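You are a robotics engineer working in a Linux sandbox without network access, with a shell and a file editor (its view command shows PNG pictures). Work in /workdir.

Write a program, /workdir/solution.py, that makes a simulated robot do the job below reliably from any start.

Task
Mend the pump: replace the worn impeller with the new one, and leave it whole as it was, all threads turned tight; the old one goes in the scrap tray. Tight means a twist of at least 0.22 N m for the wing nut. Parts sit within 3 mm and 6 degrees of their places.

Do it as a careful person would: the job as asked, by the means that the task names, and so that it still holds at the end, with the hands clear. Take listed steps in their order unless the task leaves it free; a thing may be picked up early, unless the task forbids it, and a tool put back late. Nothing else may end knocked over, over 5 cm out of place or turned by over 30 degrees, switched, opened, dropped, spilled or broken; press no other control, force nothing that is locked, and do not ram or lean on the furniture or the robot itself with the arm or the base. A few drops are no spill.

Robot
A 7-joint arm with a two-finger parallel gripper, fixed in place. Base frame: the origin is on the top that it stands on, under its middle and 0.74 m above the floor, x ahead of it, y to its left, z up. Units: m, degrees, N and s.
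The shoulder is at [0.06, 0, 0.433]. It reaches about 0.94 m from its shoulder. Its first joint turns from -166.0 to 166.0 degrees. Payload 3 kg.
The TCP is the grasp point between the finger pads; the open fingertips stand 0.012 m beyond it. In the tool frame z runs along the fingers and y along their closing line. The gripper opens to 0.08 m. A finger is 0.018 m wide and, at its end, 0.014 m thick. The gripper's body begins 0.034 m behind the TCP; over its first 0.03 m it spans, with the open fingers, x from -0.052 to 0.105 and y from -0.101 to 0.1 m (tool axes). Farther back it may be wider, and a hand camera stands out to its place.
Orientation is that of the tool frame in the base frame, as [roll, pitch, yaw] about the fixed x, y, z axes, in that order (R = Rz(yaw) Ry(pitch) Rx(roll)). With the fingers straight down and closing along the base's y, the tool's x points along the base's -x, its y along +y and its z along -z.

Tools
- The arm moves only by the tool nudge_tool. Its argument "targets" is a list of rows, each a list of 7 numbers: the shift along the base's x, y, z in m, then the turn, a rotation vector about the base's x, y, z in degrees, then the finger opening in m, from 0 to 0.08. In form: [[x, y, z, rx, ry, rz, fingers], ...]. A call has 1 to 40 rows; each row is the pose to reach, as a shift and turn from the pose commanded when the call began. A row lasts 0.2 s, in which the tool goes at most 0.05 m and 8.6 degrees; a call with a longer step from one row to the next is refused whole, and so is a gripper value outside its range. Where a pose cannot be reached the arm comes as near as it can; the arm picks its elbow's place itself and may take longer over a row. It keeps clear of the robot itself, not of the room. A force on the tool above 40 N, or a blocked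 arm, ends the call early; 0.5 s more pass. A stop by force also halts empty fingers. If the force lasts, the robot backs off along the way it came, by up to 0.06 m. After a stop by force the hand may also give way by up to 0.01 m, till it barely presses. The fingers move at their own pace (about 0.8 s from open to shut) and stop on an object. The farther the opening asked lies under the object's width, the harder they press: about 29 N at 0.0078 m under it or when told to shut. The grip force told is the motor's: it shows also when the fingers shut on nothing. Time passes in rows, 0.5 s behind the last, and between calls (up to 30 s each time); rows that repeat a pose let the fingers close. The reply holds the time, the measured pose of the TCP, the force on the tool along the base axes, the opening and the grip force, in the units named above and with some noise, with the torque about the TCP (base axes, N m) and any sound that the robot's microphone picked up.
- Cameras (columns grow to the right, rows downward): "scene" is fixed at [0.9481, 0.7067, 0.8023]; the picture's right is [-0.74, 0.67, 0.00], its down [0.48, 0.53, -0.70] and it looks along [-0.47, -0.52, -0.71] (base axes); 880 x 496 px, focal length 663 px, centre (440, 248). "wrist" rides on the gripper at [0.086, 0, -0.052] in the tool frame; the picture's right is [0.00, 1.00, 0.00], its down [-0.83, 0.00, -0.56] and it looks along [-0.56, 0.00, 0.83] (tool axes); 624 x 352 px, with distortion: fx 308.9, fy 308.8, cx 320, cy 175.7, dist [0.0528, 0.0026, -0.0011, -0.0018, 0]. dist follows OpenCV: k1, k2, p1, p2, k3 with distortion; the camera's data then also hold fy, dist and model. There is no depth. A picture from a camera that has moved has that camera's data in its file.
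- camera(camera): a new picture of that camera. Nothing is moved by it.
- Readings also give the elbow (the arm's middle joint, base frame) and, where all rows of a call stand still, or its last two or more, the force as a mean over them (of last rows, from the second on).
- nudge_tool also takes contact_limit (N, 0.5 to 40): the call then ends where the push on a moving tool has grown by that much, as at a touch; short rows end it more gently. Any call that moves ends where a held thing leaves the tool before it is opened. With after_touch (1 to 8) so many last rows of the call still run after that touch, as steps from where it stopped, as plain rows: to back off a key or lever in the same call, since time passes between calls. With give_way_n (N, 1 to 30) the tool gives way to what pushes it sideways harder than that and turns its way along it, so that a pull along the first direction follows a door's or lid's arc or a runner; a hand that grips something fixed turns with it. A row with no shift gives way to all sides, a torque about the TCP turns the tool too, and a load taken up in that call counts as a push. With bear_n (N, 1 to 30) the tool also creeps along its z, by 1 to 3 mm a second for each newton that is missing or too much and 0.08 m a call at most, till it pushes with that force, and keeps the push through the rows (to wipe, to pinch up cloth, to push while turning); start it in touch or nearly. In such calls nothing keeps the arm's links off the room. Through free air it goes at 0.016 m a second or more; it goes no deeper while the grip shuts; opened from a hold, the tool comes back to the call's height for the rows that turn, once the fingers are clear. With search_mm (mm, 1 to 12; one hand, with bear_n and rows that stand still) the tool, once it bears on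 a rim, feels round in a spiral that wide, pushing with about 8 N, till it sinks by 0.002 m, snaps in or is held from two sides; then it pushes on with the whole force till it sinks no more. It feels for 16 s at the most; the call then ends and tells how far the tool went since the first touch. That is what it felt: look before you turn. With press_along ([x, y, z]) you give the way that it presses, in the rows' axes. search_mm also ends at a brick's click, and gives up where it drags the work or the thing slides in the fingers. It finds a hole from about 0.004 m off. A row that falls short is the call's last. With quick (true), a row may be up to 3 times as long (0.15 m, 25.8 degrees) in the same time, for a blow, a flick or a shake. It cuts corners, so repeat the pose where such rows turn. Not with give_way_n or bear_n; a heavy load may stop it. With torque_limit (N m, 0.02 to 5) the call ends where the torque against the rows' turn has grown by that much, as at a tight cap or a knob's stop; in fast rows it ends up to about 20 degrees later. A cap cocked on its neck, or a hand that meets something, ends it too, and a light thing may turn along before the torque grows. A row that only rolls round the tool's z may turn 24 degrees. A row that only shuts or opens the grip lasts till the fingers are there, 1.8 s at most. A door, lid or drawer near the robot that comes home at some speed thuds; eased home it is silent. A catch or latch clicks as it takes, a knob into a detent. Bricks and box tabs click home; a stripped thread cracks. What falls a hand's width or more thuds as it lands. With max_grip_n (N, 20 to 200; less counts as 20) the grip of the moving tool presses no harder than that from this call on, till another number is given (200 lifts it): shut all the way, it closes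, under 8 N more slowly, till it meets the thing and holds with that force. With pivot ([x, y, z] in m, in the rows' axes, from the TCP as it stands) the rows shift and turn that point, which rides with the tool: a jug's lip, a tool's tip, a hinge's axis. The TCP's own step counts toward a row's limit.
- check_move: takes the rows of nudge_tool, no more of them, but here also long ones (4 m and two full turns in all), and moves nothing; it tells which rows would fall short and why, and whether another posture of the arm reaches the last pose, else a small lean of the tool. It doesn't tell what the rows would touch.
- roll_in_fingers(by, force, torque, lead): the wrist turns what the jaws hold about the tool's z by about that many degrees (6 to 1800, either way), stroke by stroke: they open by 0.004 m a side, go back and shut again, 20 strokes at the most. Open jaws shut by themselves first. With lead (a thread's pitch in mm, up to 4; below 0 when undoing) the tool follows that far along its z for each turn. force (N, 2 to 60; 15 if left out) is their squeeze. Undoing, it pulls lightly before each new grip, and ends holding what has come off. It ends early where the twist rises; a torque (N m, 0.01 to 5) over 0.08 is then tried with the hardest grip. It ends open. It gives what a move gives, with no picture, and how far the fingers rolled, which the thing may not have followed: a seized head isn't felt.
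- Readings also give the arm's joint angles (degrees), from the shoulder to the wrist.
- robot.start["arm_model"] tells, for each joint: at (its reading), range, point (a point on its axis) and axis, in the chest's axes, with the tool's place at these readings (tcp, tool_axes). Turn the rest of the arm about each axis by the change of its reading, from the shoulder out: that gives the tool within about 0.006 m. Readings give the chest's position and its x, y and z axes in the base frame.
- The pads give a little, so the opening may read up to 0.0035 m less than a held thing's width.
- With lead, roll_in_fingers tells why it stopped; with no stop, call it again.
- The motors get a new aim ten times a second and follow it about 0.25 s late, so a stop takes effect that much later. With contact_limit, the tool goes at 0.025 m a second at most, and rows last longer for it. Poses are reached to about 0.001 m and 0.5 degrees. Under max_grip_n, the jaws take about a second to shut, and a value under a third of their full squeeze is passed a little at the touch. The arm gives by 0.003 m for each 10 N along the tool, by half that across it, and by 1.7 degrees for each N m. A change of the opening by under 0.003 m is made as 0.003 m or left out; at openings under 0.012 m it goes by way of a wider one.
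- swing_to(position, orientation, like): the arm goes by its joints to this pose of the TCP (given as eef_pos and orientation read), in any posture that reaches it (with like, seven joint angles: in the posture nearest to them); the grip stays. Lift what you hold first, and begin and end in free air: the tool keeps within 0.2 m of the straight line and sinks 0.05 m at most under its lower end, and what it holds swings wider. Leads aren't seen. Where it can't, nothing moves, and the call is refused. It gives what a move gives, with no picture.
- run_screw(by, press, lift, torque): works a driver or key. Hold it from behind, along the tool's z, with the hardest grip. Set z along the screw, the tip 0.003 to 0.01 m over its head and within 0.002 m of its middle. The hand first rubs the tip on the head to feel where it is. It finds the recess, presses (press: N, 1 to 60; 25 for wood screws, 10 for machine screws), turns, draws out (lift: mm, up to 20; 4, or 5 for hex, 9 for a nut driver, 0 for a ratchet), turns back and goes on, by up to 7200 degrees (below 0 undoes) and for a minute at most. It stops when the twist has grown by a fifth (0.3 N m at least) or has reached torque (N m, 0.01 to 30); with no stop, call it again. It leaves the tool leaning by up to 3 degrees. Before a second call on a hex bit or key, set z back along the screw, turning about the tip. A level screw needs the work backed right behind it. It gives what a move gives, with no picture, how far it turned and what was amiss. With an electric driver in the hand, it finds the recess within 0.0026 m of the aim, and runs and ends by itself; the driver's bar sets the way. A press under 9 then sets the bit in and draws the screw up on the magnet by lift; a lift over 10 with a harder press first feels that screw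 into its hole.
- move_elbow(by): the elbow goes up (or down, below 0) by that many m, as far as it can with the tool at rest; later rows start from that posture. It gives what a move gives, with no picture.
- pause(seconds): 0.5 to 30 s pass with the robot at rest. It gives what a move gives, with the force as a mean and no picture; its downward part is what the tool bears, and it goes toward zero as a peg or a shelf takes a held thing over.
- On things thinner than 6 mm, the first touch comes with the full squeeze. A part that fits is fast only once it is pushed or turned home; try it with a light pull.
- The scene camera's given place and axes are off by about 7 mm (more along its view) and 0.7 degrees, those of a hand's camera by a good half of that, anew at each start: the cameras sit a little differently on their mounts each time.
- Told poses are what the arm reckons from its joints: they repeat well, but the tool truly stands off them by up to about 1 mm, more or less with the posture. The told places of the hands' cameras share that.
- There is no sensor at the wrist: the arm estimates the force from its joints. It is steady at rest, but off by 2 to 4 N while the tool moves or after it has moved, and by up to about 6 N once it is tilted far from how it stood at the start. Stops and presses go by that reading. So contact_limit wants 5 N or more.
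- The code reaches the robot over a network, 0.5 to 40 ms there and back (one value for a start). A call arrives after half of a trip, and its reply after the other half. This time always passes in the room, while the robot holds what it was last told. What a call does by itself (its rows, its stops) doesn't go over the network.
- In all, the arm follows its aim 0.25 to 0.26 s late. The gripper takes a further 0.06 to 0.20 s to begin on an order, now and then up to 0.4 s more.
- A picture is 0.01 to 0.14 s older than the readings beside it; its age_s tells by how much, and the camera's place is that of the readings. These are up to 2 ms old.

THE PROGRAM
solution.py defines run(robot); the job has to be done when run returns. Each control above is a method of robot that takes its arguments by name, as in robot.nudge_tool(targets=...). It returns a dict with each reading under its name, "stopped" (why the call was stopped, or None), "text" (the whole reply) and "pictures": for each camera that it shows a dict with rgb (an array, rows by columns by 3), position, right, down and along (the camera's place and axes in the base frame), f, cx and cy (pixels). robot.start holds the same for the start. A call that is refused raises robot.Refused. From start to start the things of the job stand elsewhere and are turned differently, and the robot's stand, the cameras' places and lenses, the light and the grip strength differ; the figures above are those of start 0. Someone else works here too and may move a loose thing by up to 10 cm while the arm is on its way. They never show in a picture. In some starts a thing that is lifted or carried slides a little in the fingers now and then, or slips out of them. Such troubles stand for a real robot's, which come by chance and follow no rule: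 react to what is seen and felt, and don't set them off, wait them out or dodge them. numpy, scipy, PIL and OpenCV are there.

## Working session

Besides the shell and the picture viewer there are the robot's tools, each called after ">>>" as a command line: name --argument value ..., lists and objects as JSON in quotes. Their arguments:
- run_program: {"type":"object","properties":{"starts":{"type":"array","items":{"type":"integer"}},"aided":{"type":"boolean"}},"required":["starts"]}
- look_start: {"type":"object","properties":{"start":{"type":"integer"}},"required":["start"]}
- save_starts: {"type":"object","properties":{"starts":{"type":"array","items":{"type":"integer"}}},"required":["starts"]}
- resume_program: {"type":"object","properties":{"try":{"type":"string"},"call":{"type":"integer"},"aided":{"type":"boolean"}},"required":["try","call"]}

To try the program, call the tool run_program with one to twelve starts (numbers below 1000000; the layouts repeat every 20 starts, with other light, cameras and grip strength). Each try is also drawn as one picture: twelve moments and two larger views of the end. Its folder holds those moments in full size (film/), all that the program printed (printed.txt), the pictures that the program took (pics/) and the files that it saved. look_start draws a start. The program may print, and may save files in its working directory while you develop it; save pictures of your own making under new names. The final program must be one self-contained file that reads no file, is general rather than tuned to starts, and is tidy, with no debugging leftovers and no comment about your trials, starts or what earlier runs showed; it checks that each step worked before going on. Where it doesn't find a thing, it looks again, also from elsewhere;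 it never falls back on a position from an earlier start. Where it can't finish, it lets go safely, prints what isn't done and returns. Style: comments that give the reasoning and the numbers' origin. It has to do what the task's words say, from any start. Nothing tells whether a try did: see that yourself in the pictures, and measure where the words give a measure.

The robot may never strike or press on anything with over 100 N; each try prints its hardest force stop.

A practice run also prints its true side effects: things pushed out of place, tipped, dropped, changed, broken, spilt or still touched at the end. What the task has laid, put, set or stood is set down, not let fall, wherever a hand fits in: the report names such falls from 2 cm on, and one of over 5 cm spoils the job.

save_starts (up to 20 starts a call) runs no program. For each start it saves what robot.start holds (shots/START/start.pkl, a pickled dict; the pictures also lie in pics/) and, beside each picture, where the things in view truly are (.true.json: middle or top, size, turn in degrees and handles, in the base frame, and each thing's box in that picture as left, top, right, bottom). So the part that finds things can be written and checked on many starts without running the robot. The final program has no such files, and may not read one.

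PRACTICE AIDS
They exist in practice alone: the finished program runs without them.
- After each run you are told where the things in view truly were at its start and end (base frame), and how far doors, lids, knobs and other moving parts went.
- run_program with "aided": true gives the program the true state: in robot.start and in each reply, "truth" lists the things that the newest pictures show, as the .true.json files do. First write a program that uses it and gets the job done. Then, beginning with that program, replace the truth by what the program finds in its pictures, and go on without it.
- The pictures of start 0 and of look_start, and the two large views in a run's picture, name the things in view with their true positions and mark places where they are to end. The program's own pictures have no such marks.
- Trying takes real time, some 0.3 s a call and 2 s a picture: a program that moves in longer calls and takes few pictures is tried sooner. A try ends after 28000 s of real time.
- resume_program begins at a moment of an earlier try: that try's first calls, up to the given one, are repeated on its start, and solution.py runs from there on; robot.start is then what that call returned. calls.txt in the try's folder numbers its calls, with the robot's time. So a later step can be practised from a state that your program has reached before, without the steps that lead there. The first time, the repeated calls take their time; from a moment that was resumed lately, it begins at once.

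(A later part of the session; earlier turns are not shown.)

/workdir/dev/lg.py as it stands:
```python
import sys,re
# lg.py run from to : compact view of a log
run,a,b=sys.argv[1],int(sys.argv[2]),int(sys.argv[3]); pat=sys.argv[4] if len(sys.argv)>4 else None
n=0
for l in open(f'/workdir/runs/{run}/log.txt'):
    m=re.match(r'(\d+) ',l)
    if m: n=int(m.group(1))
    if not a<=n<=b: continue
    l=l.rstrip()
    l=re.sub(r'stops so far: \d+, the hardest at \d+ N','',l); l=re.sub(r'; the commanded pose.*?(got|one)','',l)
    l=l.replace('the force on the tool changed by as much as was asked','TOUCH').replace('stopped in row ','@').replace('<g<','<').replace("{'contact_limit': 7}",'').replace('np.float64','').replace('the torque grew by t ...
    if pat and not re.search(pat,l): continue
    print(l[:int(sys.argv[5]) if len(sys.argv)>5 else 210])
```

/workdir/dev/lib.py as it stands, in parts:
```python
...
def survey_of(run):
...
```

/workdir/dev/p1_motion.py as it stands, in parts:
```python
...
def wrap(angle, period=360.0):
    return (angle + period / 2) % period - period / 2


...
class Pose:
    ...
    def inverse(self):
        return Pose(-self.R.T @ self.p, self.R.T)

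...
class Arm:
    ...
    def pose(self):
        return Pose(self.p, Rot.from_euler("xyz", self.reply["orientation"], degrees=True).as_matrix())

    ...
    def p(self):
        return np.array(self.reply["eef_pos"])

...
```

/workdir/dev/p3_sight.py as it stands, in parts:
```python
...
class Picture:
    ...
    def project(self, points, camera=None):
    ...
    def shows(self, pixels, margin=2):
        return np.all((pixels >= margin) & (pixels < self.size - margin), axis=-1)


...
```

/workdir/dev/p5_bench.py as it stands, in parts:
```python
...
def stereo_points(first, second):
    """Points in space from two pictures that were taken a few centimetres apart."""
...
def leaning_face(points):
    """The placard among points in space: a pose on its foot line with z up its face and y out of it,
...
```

```bash
cd /workdir && python dev/lg.py 013_start1 608 633; python dev/lg.py 013_start1 764 810 "roll|twist|Sound|crack"; python dev/lg.py 013_start1 930 1010 "roll|twist|crack|run_down"; grep -ci -E "crack|sound|heard" runs/013_start1/log.txt; python dev/lg.py 013_start1 514 550 | cut -c1-110 | head -32
```

```text
608 929s jaws<close_on<regrip [528.4, 98.2, 114.5] y147.5 l-0 F [1, 1, 0] T 0.03 w14.3 j [137, -17, 15, -122]
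   >> close_on ('first wing nut', True, '[686.2, 69.7, 0.0] y170.0', [149.2, 0.0, 112.8])
609 934s roll<run_down<do_up [528.4, 98.1, 114.0] y-33.0 l-0 F [1, -1, 0] T 0.17 w14.3 j [136, 37, 17, 17] {'torque_limit': 0.28}
610 935s jaws<regrip<run_down<g [528.4, 98.0, 114.0] y-33.5 l-0 F [1, -1, 0] T 0.01 w42.2 j [136, 37, 17, 17]
611 938s roll<regrip<run_down<g [528.2, 97.5, 113.6] y147.2 l-0 F [2, 0, 0] T 0.0 w42.2 j [137, -15, 15, -123]
612 938s settle<regrip<run_down<g [529.2, 98.2, 114.7] y147.0 l-0 F [1, 0, 0] T 0.02 w42.2 j [137, -15, 15, -123]
613 939s settle<regrip<run_down<g [528.3, 97.9, 114.4] y147.5 l-0 F [1, 0, 0] T 0.0 w42.2 j [137, -15, 15, -123]
614 940s jaws<close_on<regrip [528.3, 98.0, 114.4] y147.6 l-0 F [1, 0, -1] T 0.08 w14.3 j [137, -15, 15, -123]
   >> close_on ('first wing nut', True, '[686.2, 69.7, 0.0] y170.0', [148.9, 0.0, 113.1])
615 942s roll<run_down<do_up [528.3, 97.9, 114.4] y137.5 l-0 F [1, -1, -1] T 0.07 w14.7 j [138, -12, 15, -116] {'torque_limit': 0.28} @2: TORQUE
616 942s roll<tighten<run_down<g [528.3, 97.9, 114.4] y134.8 l-0 F [-1, -2, 0] T 0.74 w14.9 j [138, -12, 14, -114]
617 944s twist<tighten<run_down [528.3, 97.9, 114.4] y134.8 l-0 F [-1, -1, 0] T 0.71 w14.9 j [138, -12, 14, -114] {'seconds': 0.5}
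618 944s twist<tighten<run_down [528.3, 97.9, 114.4] y134.8 l-0 F [-1, -1, 0] T 0.7 w14.9 j [138, -12, 14, -114] {'seconds': 0.5}
619 946s twist<tighten<run_down [528.3, 97.9, 114.4] y134.8 l-0 F [-1, -1, 0] T 0.68 w14.9 j [138, -12, 14, -114] {'seconds': 0.5}
620 947s twist<tighten<run_down [528.3, 97.9, 114.4] y134.8 l-0 F [-1, -1, 0] T 0.71 w14.9 j [138, -12, 14, -114] {'seconds': 0.5}
621 948s twist<tighten<run_down [528.3, 97.9, 114.4] y134.8 l-0 F [-1, -1, 0] T 0.71 w15.1 j [138, -12, 14, -114] {'seconds': 0.5}
622 949s twist<tighten<run_down [528.3, 97.9, 114.4] y134.8 l-0 F [-1, -1, 0] T 0.69 w15.1 j [138, -12, 14, -114] {'seconds': 0.5}
   >> twist 0.7
623 950s roll<tighten<run_down<g [528.1, 98.0, 114.4] y131.7 l-0 F [-1, -2, 1] T 1.47 w16.2 j [138, -11, 14, -111]
624 950s twist<tighten<run_down [528.1, 98.0, 114.4] y131.6 l-0 F [-1, -2, 1] T 1.46 w16.4 j [138, -11, 14, -111] {'seconds': 0.5}
625 952s twist<tighten<run_down [528.1, 98.0, 114.4] y131.6 l-0 F [-1, -2, 1] T 1.45 w16.4 j [138, -11, 14, -111] {'seconds': 0.5}
626 952s twist<tighten<run_down [528.1, 98.0, 114.4] y131.6 l-0 F [-1, -2, 1] T 1.45 w16.4 j [138, -11, 14, -111] {'seconds': 0.5}
627 954s twist<tighten<run_down [528.1, 98.0, 114.4] y131.6 l-0 F [-1, -2, 1] T 1.41 w16.4 j [138, -11, 14, -111] {'seconds': 0.5}
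628 954s twist<tighten<run_down [528.1, 98.0, 114.4] y131.5 l-0 F [-1, -2, 1] T 1.4 w16.4 j [138, -11, 14, -111] {'seconds': 0.5}
629 956s twist<tighten<run_down [528.1, 98.0, 114.4] y131.5 l-0 F [-1, -2, 1] T 1.39 w16.4 j [138, -11, 14, -111] {'seconds': 0.5}
   >> twist 1.427
   >> run_down ('first wing nut', 5.35)
630 957s jaws<let_go<do_up [528.1, 97.8, 114.3] y129.2 l-0 F [0, -1, 0] T 0.0 w42.2 j [138, -10, 14, -109]
631 958s rise<let_go<do_up [527.5, 97.9, 164.5] y129.2 l-0 F [0, 0, 0] T -0.06 w42.2 j [140, -8, 20, -111]
632 959s jaws<take<do_up [528.2, 98.0, 164.3] y129.2 l-0 F [0, -1, 0] T -0.11 w80.0 j [140, -8, 20, -111]
633 964s travel<go<watch<g [534.8, -100.3, 160.1] y-47.4 l0 F [1, 0, 0] T -0.07 w80.0 j [138, 27, 22, 15]
764 1149s roll<run_down<do_up [431.3, 98.1, 113.9] y-20.3 l0 F [2, 0, 0] T -0.21 w14.3 j [152, 43, 7, 2] {'torque_limit': 0.28} @19: TORQUE
765 1150s roll<tighten<run_down<g [431.1, 98.2, 113.9] y-23.7 l0 F [0, -1, 0] T 0.18 w14.3 j [152, 44, 7, 5]
766 1151s twist<tighten<run_down [431.1, 98.2, 113.9] y-23.8 l0 F [-1, 0, 0] T 0.18 w14.3 j [152, 44, 7, 4] {'seconds': 0.5}
767 1152s twist<tighten<run_down [431.1, 98.2, 113.9] y-23.8 l0 F [-1, -1, -1] T 0.14 w14.3 j [152, 44, 7, 5] {'seconds': 0.5}
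768 1153s twist<tighten<run_down [431.1, 98.2, 113.9] y-23.8 l0 F [-1, -1, -1] T 0.14 w14.3 j [152, 44, 7, 5] {'seconds': 0.5}
769 1154s twist<tighten<run_down [431.1, 98.2, 113.9] y-23.8 l0 F [-1, -1, -1] T 0.13 w14.3 j [152, 44, 7, 5] {'seconds': 0.5}
770 1155s twist<tighten<run_down [431.1, 98.2, 113.9] y-23.8 l0 F [-1, -1, -1] T 0.13 w14.3 j [152, 44, 7, 5] {'seconds': 0.5}
771 1156s twist<tighten<run_down [431.1, 98.2, 113.9] y-23.8 l0 F [-1, -1, -1] T 0.13 w14.3 j [152, 44, 7, 5] {'seconds': 0.5}
   >> twist 0.142
772 1157s roll<tighten<run_down<g [431.1, 98.2, 113.9] y-27.5 l0 F [0, -1, 0] T 0.2 w14.3 j [152, 45, 7, 8]
773 1158s twist<tighten<run_down [431.1, 98.2, 113.9] y-27.5 l0 F [0, -1, 0] T 0.16 w14.3 j [152, 45, 7, 8] {'seconds': 0.5}
774 1159s twist<tighten<run_down [431.1, 98.2, 113.9] y-27.6 l0 F [0, -1, 0] T 0.14 w14.3 j [152, 45, 7, 8] {'seconds': 0.5}
775 1160s twist<tighten<run_down [431.1, 98.2, 113.9] y-27.6 l0 F [0, -1, 0] T 0.13 w14.3 j [152, 45, 7, 8] {'seconds': 0.5}
776 1161s twist<tighten<run_down [431.1, 98.2, 113.9] y-27.6 l0 F [0, -1, 0] T 0.11 w14.3 j [152, 45, 7, 8] {'seconds': 0.5}
777 1162s twist<tighten<run_down [431.1, 98.2, 113.9] y-27.6 l0 F [0, -1, 0] T 0.11 w14.3 j [152, 45, 7, 8] {'seconds': 0.5}
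778 1163s twist<tighten<run_down [431.1, 98.2, 113.9] y-27.6 l0 F [0, -1, 0] T 0.09 w14.3 j [152, 45, 7, 8] {'seconds': 0.5}
   >> twist 0.123
779 1164s roll<tighten<run_down<g [431.1, 98.2, 113.9] y-31.7 l-0 F [0, -1, 0] T 0.23 w14.3 j [152, 46, 7, 11]
780 1165s twist<tighten<run_down [431.1, 98.2, 113.9] y-31.7 l-0 F [0, -1, 0] T 0.18 w14.3 j [152, 46, 7, 11] {'seconds': 0.5}
781 1166s twist<tighten<run_down [431.1, 98.2, 113.9] y-31.7 l-0 F [0, -1, 0] T 0.16 w14.3 j [152, 46, 7, 11] {'seconds': 0.5}
782 1167s twist<tighten<run_down [431.1, 98.2, 113.9] y-31.8 l0 F [0, -1, 0] T 0.14 w14.3 j [152, 46, 7, 11] {'seconds': 0.5}
783 1168s twist<tighten<run_down [431.1, 98.2, 113.9] y-31.8 l0 F [-1, -1, 0] T 0.13 w14.3 j [152, 46, 7, 11] {'seconds': 0.5}
784 1169s twist<tighten<run_down [431.1, 98.2, 113.9] y-31.8 l0 F [0, -1, 0] T 0.12 w14.3 j [152, 46, 7, 11] {'seconds': 0.5}
785 1170s twist<tighten<run_down [431.1, 98.2, 113.9] y-31.8 l0 F [0, -1, 0] T 0.13 w14.3 j [152, 46, 7, 11] {'seconds': 0.5}
   >> twist 0.143
786 1171s roll<tighten<run_down<g [431.1, 98.3, 113.8] y-35.4 l0 F [1, -2, 0] T 0.26 w14.3 j [152, 47, 7, 14]
787 1172s twist<tighten<run_down [431.1, 98.3, 113.8] y-35.5 l-0 F [1, -1, 0] T 0.21 w14.3 j [152, 47, 7, 14] {'seconds': 0.5}
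788 1173s twist<tighten<run_down [431.1, 98.2, 113.8] y-35.5 l-0 F [1, -1, 0] T 0.18 w14.3 j [152, 47, 7, 14] {'seconds': 0.5}
789 1174s twist<tighten<run_down [431.1, 98.2, 113.8] y-35.5 l-0 F [1, -1, 0] T 0.18 w14.3 j [152, 47, 7, 14] {'seconds': 0.5}
790 1175s twist<tighten<run_down [431.1, 98.2, 113.8] y-35.5 l-0 F [1, -1, 0] T 0.18 w14.3 j [152, 47, 7, 14] {'seconds': 0.5}
791 1176s twist<tighten<run_down [431.1, 98.2, 113.8] y-35.5 l-0 F [1, -1, 0] T 0.18 w14.3 j [152, 47, 7, 14] {'seconds': 0.5}
792 1177s twist<tighten<run_down [431.1, 98.2, 113.8] y-35.5 l-0 F [1, -1, 0] T 0.17 w14.3 j [152, 47, 7, 14] {'seconds': 0.5}
   >> twist 0.183
793 1178s roll<tighten<run_down<g [431.2, 98.2, 113.8] y-39.2 l0 F [1, -1, 0] T 0.5 w14.7 j [152, 47, 8, 17]
794 1179s twist<tighten<run_down [431.2, 98.2, 113.8] y-39.2 l-0 F [1, -1, 0] T 0.49 w14.7 j [152, 47, 8, 17] {'seconds': 0.5}
795 1180s twist<tighten<run_down [431.2, 98.2, 113.8] y-39.3 l-0 F [1, -1, 0] T 0.49 w14.7 j [152, 47, 8, 18] {'seconds': 0.5}
796 1181s twist<tighten<run_down [431.3, 98.2, 113.8] y-39.3 l-0 F [1, -1, 0] T 0.44 w14.7 j [152, 47, 8, 18] {'seconds': 0.5}
797 1182s twist<tighten<run_down [431.3, 98.2, 113.8] y-39.3 l-0 F [1, -1, 0] T 0.46 w14.7 j [152, 47, 8, 18] {'seconds': 0.5}
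798 1183s twist<tighten<run_down [431.3, 98.2, 113.8] y-39.3 l-0 F [1, -1, 0] T 0.44 w14.7 j [152, 47, 8, 18] {'seconds': 0.5}
799 1184s twist<tighten<run_down [431.3, 98.2, 113.8] y-39.3 l-0 F [1, -1, 0] T 0.46 w14.7 j [152, 47, 8, 18] {'seconds': 0.5}
   >> twist 0.463
800 1185s roll<tighten<run_down<g [431.4, 98.1, 113.8] y-42.3 l-0 F [0, -2, -1] T 1.05 w15.1 j [152, 48, 8, 20]
801 1186s twist<tighten<run_down [431.4, 98.1, 113.8] y-42.4 l-0 F [0, -2, -1] T 1.02 w15.1 j [152, 48, 8, 20] {'seconds': 0.5}
802 1187s twist<tighten<run_down [431.4, 98.1, 113.8] y-42.4 l-0 F [0, -2, -1] T 1.0 w15.1 j [152, 48, 8, 20] {'seconds': 0.5}
803 1188s twist<tighten<run_down [431.3, 98.1, 113.8] y-42.4 l-0 F [0, -2, -1] T 0.99 w15.3 j [152, 49, 7, 20] {'seconds': 0.5}
804 1189s twist<tighten<run_down [431.3, 98.1, 113.8] y-42.4 l-0 F [0, -2, -1] T 0.86 w15.3 j [152, 49, 7, 19] {'seconds': 0.5}
805 1190s twist<tighten<run_down [431.3, 98.1, 113.8] y-42.4 l-0 F [-1, -2, -1] T 0.88 w15.3 j [152, 49, 7, 19] {'seconds': 0.5}
806 1191s twist<tighten<run_down [431.3, 98.1, 113.8] y-42.4 l-0 F [-1, -1, -1] T 0.89 w15.3 j [152, 49, 7, 19] {'seconds': 0.5}
   >> twist 0.94
931 1362s roll<run_down<do_up [479.6, 13.8, 114.1] y14.0 l0 F [0, 1, -1] T 0.03 w14.3 j [147, 31, 10, -35] {'torque_limit': 0.28} @6: TORQUE
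932 1363s roll<tighten<run_down<g [479.6, 13.8, 114.1] y10.6 l0 F [0, 1, -2] T -0.08 w14.3 j [147, 32, 10, -33]
933 1364s twist<tighten<run_down [479.6, 13.8, 114.1] y10.6 l0 F [0, 1, -1] T -0.08 w14.3 j [147, 32, 10, -32] {'seconds': 0.5}
934 1365s twist<tighten<run_down [479.6, 13.8, 114.1] y10.6 l0 F [0, 1, -1] T -0.08 w14.3 j [147, 32, 10, -32] {'seconds': 0.5}
935 1366s twist<tighten<run_down [479.6, 13.8, 114.1] y10.6 l0 F [0, 1, -1] T -0.08 w14.3 j [147, 32, 10, -32] {'seconds': 0.5}
936 1367s twist<tighten<run_down [479.6, 13.8, 114.1] y10.6 l0 F [0, 1, -1] T -0.08 w14.3 j [147, 32, 10, -32] {'seconds': 0.5}
937 1368s twist<tighten<run_down [479.6, 13.8, 114.1] y10.6 l0 F [0, 1, -1] T -0.09 w14.3 j [147, 32, 10, -32] {'seconds': 0.5}
938 1369s twist<tighten<run_down [479.6, 13.8, 114.1] y10.6 l0 F [0, 1, -1] T -0.09 w14.3 j [147, 32, 10, -32] {'seconds': 0.5}
   >> twist -0.083
939 1370s roll<tighten<run_down<g [479.6, 13.9, 114.1] y6.6 l0 F [0, 0, -1] T -0.13 w14.3 j [147, 33, 10, -29]
940 1371s twist<tighten<run_down [479.6, 13.9, 114.1] y6.6 l0 F [0, 0, -1] T -0.13 w14.3 j [147, 33, 10, -29] {'seconds': 0.5}
941 1372s twist<tighten<run_down [479.6, 13.9, 114.1] y6.6 l0 F [0, 0, -1] T -0.13 w14.3 j [147, 33, 10, -29] {'seconds': 0.5}
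942 1373s twist<tighten<run_down [479.6, 13.9, 114.1] y6.6 l0 F [0, 0, -1] T -0.14 w14.3 j [147, 33, 10, -29] {'seconds': 0.5}
943 1374s twist<tighten<run_down [479.6, 13.9, 114.1] y6.6 l0 F [0, 0, -1] T -0.14 w14.3 j [147, 33, 10, -29] {'seconds': 0.5}
944 1375s twist<tighten<run_down [479.6, 13.9, 114.1] y6.6 l0 F [0, 0, -1] T -0.14 w14.3 j [147, 33, 10, -29] {'seconds': 0.5}
945 1376s twist<tighten<run_down [479.6, 13.9, 114.1] y6.6 l0 F [0, 0, -1] T -0.14 w14.3 j [147, 33, 10, -29] {'seconds': 0.5}
   >> twist -0.137
946 1377s roll<tighten<run_down<g [479.6, 13.9, 114.1] y2.3 l0 F [0, 1, 0] T -0.11 w14.3 j [147, 34, 10, -26]
947 1378s twist<tighten<run_down [479.6, 13.9, 114.1] y2.3 l0 F [0, 1, 0] T -0.13 w14.3 j [147, 34, 10, -26] {'seconds': 0.5}
948 1379s twist<tighten<run_down [479.6, 13.9, 114.1] y2.4 l0 F [0, 1, 0] T -0.14 w14.3 j [147, 34, 10, -26] {'seconds': 0.5}
949 1380s twist<tighten<run_down [479.6, 13.9, 114.1] y2.4 l0 F [0, 1, 0] T -0.13 w14.3 j [147, 34, 10, -26] {'seconds': 0.5}
950 1381s twist<tighten<run_down [479.6, 13.9, 114.1] y2.4 l0 F [0, 1, 0] T -0.14 w14.3 j [147, 34, 10, -26] {'seconds': 0.5}
951 1382s twist<tighten<run_down [479.6, 13.9, 114.1] y2.4 l0 F [0, 1, 0] T -0.14 w14.3 j [147, 34, 10, -26] {'seconds': 0.5}
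952 1383s twist<tighten<run_down [479.6, 13.9, 114.1] y2.4 l0 F [0, 1, 0] T -0.14 w14.3 j [147, 34, 10, -26] {'seconds': 0.5}
   >> twist -0.137
953 1384s roll<tighten<run_down<g [479.6, 13.9, 114.1] y-1.6 l0 F [0, 1, 0] T -0.08 w14.3 j [147, 35, 10, -23]
954 1385s twist<tighten<run_down [479.6, 13.9, 114.1] y-1.6 l0 F [0, 1, 0] T -0.09 w14.3 j [147, 35, 10, -23] {'seconds': 0.5}
955 1386s twist<tighten<run_down [479.6, 13.9, 114.1] y-1.6 l0 F [0, 1, 0] T -0.09 w14.3 j [147, 35, 10, -23] {'seconds': 0.5}
956 1387s twist<tighten<run_down [479.6, 13.9, 114.1] y-1.6 l0 F [0, 1, 0] T -0.09 w14.3 j [147, 35, 10, -23] {'seconds': 0.5}
957 1388s twist<tighten<run_down [479.6, 13.9, 114.1] y-1.6 l0 F [0, 1, 0] T -0.09 w14.1 j [147, 35, 10, -23] {'seconds': 0.5}
958 1389s twist<tighten<run_down [479.6, 13.9, 114.1] y-1.6 l0 F [0, 1, 0] T -0.09 w14.1 j [147, 35, 10, -23] {'seconds': 0.5}
959 1390s twist<tighten<run_down [479.6, 13.9, 114.1] y-1.6 l0 F [0, 1, 0] T -0.09 w14.1 j [147, 35, 10, -23] {'seconds': 0.5}
   >> twist -0.09
960 1391s roll<tighten<run_down<g [479.6, 13.9, 114.1] y-5.4 l0 F [0, 0, -1] T -0.07 w14.1 j [147, 36, 10, -20]
961 1392s twist<tighten<run_down [479.6, 13.9, 114.1] y-5.4 l0 F [0, 0, -2] T -0.07 w14.1 j [147, 36, 10, -20] {'seconds': 0.5}
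962 1393s twist<tighten<run_down [479.6, 13.9, 114.1] y-5.4 l0 F [0, 0, -2] T -0.07 w14.1 j [147, 36, 10, -20] {'seconds': 0.5}
963 1394s twist<tighten<run_down [479.6, 13.9, 114.1] y-5.4 l0 F [0, 0, -2] T -0.07 w14.1 j [147, 36, 10, -20] {'seconds': 0.5}
964 1395s twist<tighten<run_down [479.6, 13.9, 114.1] y-5.4 l0 F [0, 0, -2] T -0.08 w14.1 j [147, 36, 10, -20] {'seconds': 0.5}
965 1396s twist<tighten<run_down [479.6, 13.9, 114.1] y-5.4 l0 F [0, 0, -2] T -0.08 w14.1 j [147, 36, 10, -20] {'seconds': 0.5}
966 1397s twist<tighten<run_down [479.6, 13.9, 114.1] y-5.4 l0 F [0, 0, -2] T -0.07 w14.1 j [147, 36, 10, -20] {'seconds': 0.5}
   >> twist -0.073
967 1398s jaws<regrip<run_down<g [479.6, 13.9, 114.0] y-5.4 l0 F [0, 0, -2] T -0.08 w42.0 j [147, 36, 10, -20]
968 1399s roll<regrip<run_down<g [479.6, 13.9, 114.0] y-5.4 l0 F [0, 0, -2] T -0.08 w42.0 j [147, 36, 10, -20]
969 1400s settle<regrip<run_down<g [480.5, 14.1, 114.7] y-5.4 l0 F [1, -1, -1] T -0.06 w42.0 j [147, 36, 11, -20]
971 1403s roll<run_down<do_up [480.3, 13.6, 114.5] y-43.1 l0 F [-1, 1, 0] T 0.02 w14.1 j [146, 45, 12, 10] {'torque_limit': 0.28}
972 1404s jaws<regrip<run_down<g [480.4, 13.6, 114.5] y-43.1 l0 F [-1, 1, 0] T 0.01 w42.0 j [146, 45, 12, 10]
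973 1406s roll<regrip<run_down<g [480.3, 13.7, 114.5] y136.7 l0 F [0, 0, 0] T -0.12 w42.0 j [148, -12, 8, -124]
975 1412s roll<run_down<do_up [479.4, 14.2, 113.8] y-43.4 l0 F [-4, 2, 0] T 0.03 w14.1 j [146, 46, 12, 10] {'torque_limit': 0.28}
976 1414s jaws<regrip<run_down<g [480.6, 13.9, 114.1] y-43.2 l0 F [-2, 1, 0] T -0.03 w42.0 j [146, 45, 12, 10]
977 1416s roll<regrip<run_down<g [480.2, 13.4, 113.8] y136.8 l0 F [-1, 0, 0] T 0.08 w42.0 j [148, -13, 8, -124]
978 1417s settle<regrip<run_down<g [480.0, 14.2, 115.0] y136.6 l0 F [-1, 0, 0] T -0.01 w42.0 j [149, -13, 8, -124]
979 1418s settle<regrip<run_down<g [480.8, 14.0, 114.9] y137.1 l0 F [0, 0, 0] T 0.07 w42.0 j [148, -13, 8, -124]
980 1418s settle<regrip<run_down<g [480.3, 13.5, 114.3] y136.6 l0 F [0, 0, 0] T 0.02 w42.0 j [148, -13, 8, -124]
982 1424s roll<run_down<do_up [479.9, 13.9, 113.8] y-42.9 l0 F [-2, 2, 0] T 0.31 w14.3 j [145, 47, 13, 9] {'torque_limit': 0.28}
983 1425s jaws<regrip<run_down<g [480.3, 13.7, 113.9] y-43.0 l0 F [-1, 1, 0] T 0.0 w42.2 j [145, 47, 13, 9]
984 1428s roll<regrip<run_down<g [480.2, 13.9, 113.7] y137.3 l0 F [0, 1, -1] T -0.12 w42.2 j [148, -14, 8, -124]
985 1428s settle<regrip<run_down<g [480.2, 13.6, 114.4] y137.1 l0 F [1, 0, 0] T -0.15 w42.2 j [148, -13, 8, -124]
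987 1431s roll<run_down<do_up [480.4, 13.4, 114.3] y131.3 l0 F [0, -2, -2] T 0.22 w14.3 j [149, -12, 8, -120] {'torque_limit': 0.28} @3: TORQUE
988 1432s roll<tighten<run_down<g [480.1, 13.7, 114.3] y127.7 l0 F [0, 0, -2] T 0.19 w14.5 j [149, -11, 7, -117]
989 1433s twist<tighten<run_down [480.1, 13.7, 114.3] y127.6 l0 F [0, 0, -2] T 0.18 w14.5 j [149, -11, 7, -117] {'seconds': 0.5}
990 1434s twist<tighten<run_down [480.1, 13.7, 114.3] y127.6 l0 F [0, 0, -2] T 0.15 w14.5 j [149, -11, 7, -117] {'seconds': 0.5}
991 1435s twist<tighten<run_down [480.1, 13.7, 114.3] y127.6 l0 F [0, 0, -2] T 0.17 w14.5 j [149, -11, 7, -117] {'seconds': 0.5}
992 1436s twist<tighten<run_down [480.1, 13.7, 114.3] y127.6 l0 F [0, 0, -2] T 0.11 w14.5 j [149, -11, 7, -117] {'seconds': 0.5}
993 1437s twist<tighten<run_down [480.1, 13.7, 114.3] y127.6 l0 F [0, 0, -2] T 0.11 w14.5 j [149, -11, 7, -117] {'seconds': 0.5}
994 1438s twist<tighten<run_down [480.1, 13.7, 114.3] y127.6 l0 F [0, 0, -2] T 0.15 w14.5 j [149, -11, 7, -117] {'seconds': 0.5}
   >> twist 0.145
995 1439s roll<tighten<run_down<g [479.9, 13.9, 114.3] y124.5 l0 F [-1, -1, -1] T 0.68 w14.9 j [149, -10, 7, -115]
996 1440s twist<tighten<run_down [479.9, 13.9, 114.3] y124.5 l0 F [-1, -1, -1] T 0.66 w14.9 j [149, -10, 7, -114] {'seconds': 0.5}
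997 1441s twist<tighten<run_down [479.9, 13.9, 114.3] y124.5 l0 F [-1, -1, -1] T 0.63 w14.9 j [149, -10, 7, -114] {'seconds': 0.5}
998 1442s twist<tighten<run_down [479.9, 13.9, 114.3] y124.5 l0 F [-1, -1, -1] T 0.61 w14.9 j [149, -10, 7, -114] {'seconds': 0.5}
999 1443s twist<tighten<run_down [479.9, 13.9, 114.3] y124.5 l0 F [-1, -1, -1] T 0.6 w14.9 j [149, -10, 7, -114] {'seconds': 0.5}
1000 1444s twist<tighten<run_down [479.9, 13.9, 114.3] y124.5 l0 F [-1, -1, -1] T 0.64 w14.9 j [149, -10, 7, -114] {'seconds': 0.5}
1001 1445s twist<tighten<run_down [479.9, 13.9, 114.3] y124.5 l0 F [-1, -1, -1] T 0.65 w14.9 j [149, -10, 7, -114] {'seconds': 0.5}
   >> twist 0.632
   >> run_down ('third wing nut', 5.29)
0
514 804s roll<run_down<do_up [528.7, 97.6, 114.4] y126.1 l-0 F [0, 0, 0] T 0.04 w14.1 j [138, -9, 14, -107] {'
515 805s roll<tighten<run_down<g [528.7, 97.6, 114.3] y122.1 l-0 F [1, -1, 0] T -0.02 w14.1 j [138, -8, 14, -1
516 806s twist<tighten<run_down [528.7, 97.6, 114.3] y122.1 l-0 F [1, 0, 0] T -0.01 w14.1 j [138, -8, 14, -104
517 807s twist<tighten<run_down [528.7, 97.5, 114.3] y122.1 l-0 F [1, 0, 0] T -0.02 w14.1 j [138, -8, 14, -104
518 808s twist<tighten<run_down [528.7, 97.5, 114.3] y122.1 l-0 F [1, 0, 0] T -0.02 w14.1 j [138, -8, 14, -104
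519 809s twist<tighten<run_down [528.7, 97.5, 114.3] y122.1 l-0 F [1, 0, 0] T -0.02 w14.1 j [138, -8, 14, -104
520 810s twist<tighten<run_down [528.7, 97.5, 114.3] y122.1 l-0 F [1, 0, 0] T -0.03 w14.1 j [138, -8, 14, -104
521 811s twist<tighten<run_down [528.7, 97.5, 114.3] y122.1 l-0 F [1, 0, 0] T -0.03 w14.1 j [138, -8, 14, -104
   >> twist -0.022
522 812s roll<tighten<run_down<g [528.7, 97.5, 114.3] y118.3 l-0 F [0, -1, 0] T 0.15 w14.1 j [138, -7, 14, -10
523 813s twist<tighten<run_down [528.7, 97.5, 114.3] y118.3 l-0 F [0, -1, 0] T 0.15 w14.1 j [138, -7, 14, -101
524 814s twist<tighten<run_down [528.7, 97.5, 114.3] y118.3 l-0 F [0, -1, 0] T 0.15 w14.1 j [138, -7, 14, -101
525 815s twist<tighten<run_down [528.7, 97.5, 114.3] y118.3 l-0 F [0, -1, 0] T 0.14 w14.1 j [138, -7, 14, -101
526 816s twist<tighten<run_down [528.7, 97.5, 114.3] y118.3 l-0 F [0, -1, 0] T 0.14 w14.1 j [138, -7, 14, -101
527 817s twist<tighten<run_down [528.7, 97.5, 114.3] y118.3 l-0 F [0, -1, 0] T 0.13 w14.1 j [138, -7, 14, -101
528 818s twist<tighten<run_down [528.7, 97.5, 114.3] y118.3 l-0 F [0, -1, 0] T 0.14 w14.1 j [138, -7, 14, -101
   >> twist 0.142
529 819s roll<tighten<run_down<g [528.6, 97.5, 114.3] y114.2 l-0 F [0, -1, 0] T -0.1 w14.1 j [138, -6, 14, -98
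530 820s twist<tighten<run_down [528.6, 97.5, 114.3] y114.2 l-0 F [0, -1, 0] T -0.11 w14.1 j [138, -6, 14, -98
531 821s twist<tighten<run_down [528.6, 97.5, 114.3] y114.2 l-0 F [0, -1, 0] T -0.12 w14.1 j [138, -6, 14, -98
532 822s twist<tighten<run_down [528.6, 97.5, 114.3] y114.2 l-0 F [0, -1, 0] T -0.11 w14.1 j [138, -6, 14, -98
533 823s twist<tighten<run_down [528.6, 97.5, 114.3] y114.2 l-0 F [0, -1, 0] T -0.11 w14.1 j [138, -6, 14, -98
534 824s twist<tighten<run_down [528.6, 97.5, 114.3] y114.2 l-0 F [0, -1, 0] T -0.11 w14.1 j [138, -6, 14, -98
535 825s twist<tighten<run_down [528.6, 97.5, 114.3] y114.2 l-0 F [0, -1, 0] T -0.12 w14.1 j [138, -6, 14, -98
   >> twist -0.113
536 826s roll<tighten<run_down<g [528.6, 97.5, 114.3] y110.2 l-0 F [1, -1, 1] T 0.08 w14.1 j [138, -4, 14, -95
537 827s twist<tighten<run_down [528.6, 97.5, 114.3] y110.2 l-0 F [1, -1, 1] T 0.07 w14.1 j [138, -4, 14, -95]
538 828s twist<tighten<run_down [528.6, 97.5, 114.3] y110.2 l-0 F [1, -1, 1] T 0.07 w14.1 j [138, -4, 14, -95]
539 829s twist<tighten<run_down [528.6, 97.5, 114.3] y110.2 l-0 F [1, -1, 1] T 0.06 w14.1 j [138, -4, 14, -95]
540 830s twist<tighten<run_down [528.6, 97.5, 114.3] y110.2 l-0 F [1, -1, 1] T 0.07 w14.1 j [138, -4, 14, -95]
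541 831s twist<tighten<run_down [528.6, 97.5, 114.3] y110.2 l-0 F [1, -1, 1] T 0.06 w14.1 j [138, -4, 14, -95]
542 832s twist<tighten<run_down [528.6, 97.5, 114.3] y110.2 l-0 F [1, -1, 1] T 0.06 w14.1 j [138, -4, 14, -95]
```

```bash
cd /workdir && cat > /tmp/t3.py <<'E'
exec(open('/workdir/dev/lib.py').read())
for s in range(12):
    m,w,P,q,pics,ds,share=survey_of(f'011_start{s}')
    above=pics[:4]
    points = np.vstack([stereo_points(*above[:2]), stereo_points(*above[2:])])
    apart = np.linalg.norm(points[:, :2] - P.p[:2], axis=1) > 0.12
    face = leaning_face(points[apart & (points[:, 2] > 0.012) & (points[:, 2] < 0.25)])
    L=[t for d in ds for t in d['truth'] if t['name']=='pump leaflet']
    if not face or not L: print(s,'face',bool(face),'truth',bool(L)); continue
    pose,(low,high)=face; c=pose.inverse()(L[0]['centre'])
    vis=lambda x:[int(any(p.shows(p.project(pose([x,0,z])),10) for p in above)) for z in (0.03,0.08,0.13)]
    print(s,'seen %.3f %.3f'%(low,high),'true %.3f %.3f'%(c[0]-0.21,c[0]+0.21),vis(low-0.05),vis(high+0.05),'x dir',round(wrap(pose.yaw-P.yaw)), 'centre in pump',P.inverse()(L[0]['centre']).round(2)[:2], L[0].get('size'))
E
python /tmp/t3.py
```

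```text
0 seen -0.122 0.112 true -0.295 0.125 [0, 0, 0] [1, 1, 1] x dir 13 centre in pump [-0.07 -0.3 ] [0.42, 0.193, 0.265]
1 seen -0.119 0.132 true -0.143 0.277 [1, 1, 1] [1, 0, 0] x dir -2 centre in pump [ 0.13 -0.36] [0.42, 0.193, 0.265]
2 seen -0.164 0.226 true -0.180 0.240 [0, 0, 0] [0, 0, 0] x dir -7 centre in pump [ 0.01 -0.31] [0.42, 0.193, 0.265]
3 seen -0.151 0.194 true -0.197 0.223 [0, 0, 0] [1, 1, 0] x dir -2 centre in pump [ 0.04 -0.36] [0.42, 0.193, 0.265]
4 seen -0.138 0.117 true -0.290 0.130 [0, 0, 0] [1, 1, 1] x dir 4 centre in pump [-0.08 -0.28] [0.42, 0.193, 0.265]
5 seen -0.128 0.205 true -0.144 0.276 [1, 0, 0] [0, 0, 0] x dir 7 centre in pump [ 0.11 -0.32] [0.42, 0.193, 0.265]
6 seen -0.154 0.189 true -0.222 0.198 [0, 0, 0] [1, 0, 0] x dir 9 centre in pump [ 0.02 -0.32] [0.42, 0.193, 0.265]
7 seen -0.153 0.178 true -0.207 0.213 [0, 0, 0] [1, 1, 0] x dir 4 centre in pump [ 0.02 -0.3 ] [0.42, 0.193, 0.265]
8 seen -0.157 0.206 true -0.181 0.239 [0, 0, 0] [1, 1, 0] x dir -14 centre in pump [ 0.04 -0.29] [0.42, 0.193, 0.265]
9 seen -0.130 0.126 true -0.282 0.138 [0, 0, 0] [1, 1, 1] x dir 6 centre in pump [-0.02 -0.32] [0.42, 0.193, 0.265]
10 seen -0.143 0.166 true -0.241 0.179 [0, 0, 0] [1, 1, 0] x dir 11 centre in pump [ 0.03 -0.3 ] [0.42, 0.193, 0.265]
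11 seen -0.159 0.218 true -0.186 0.234 [0, 0, 0] [0, 0, 0] x dir -2 centre in pump [ 0.06 -0.24] [0.42, 0.193, 0.265]
```

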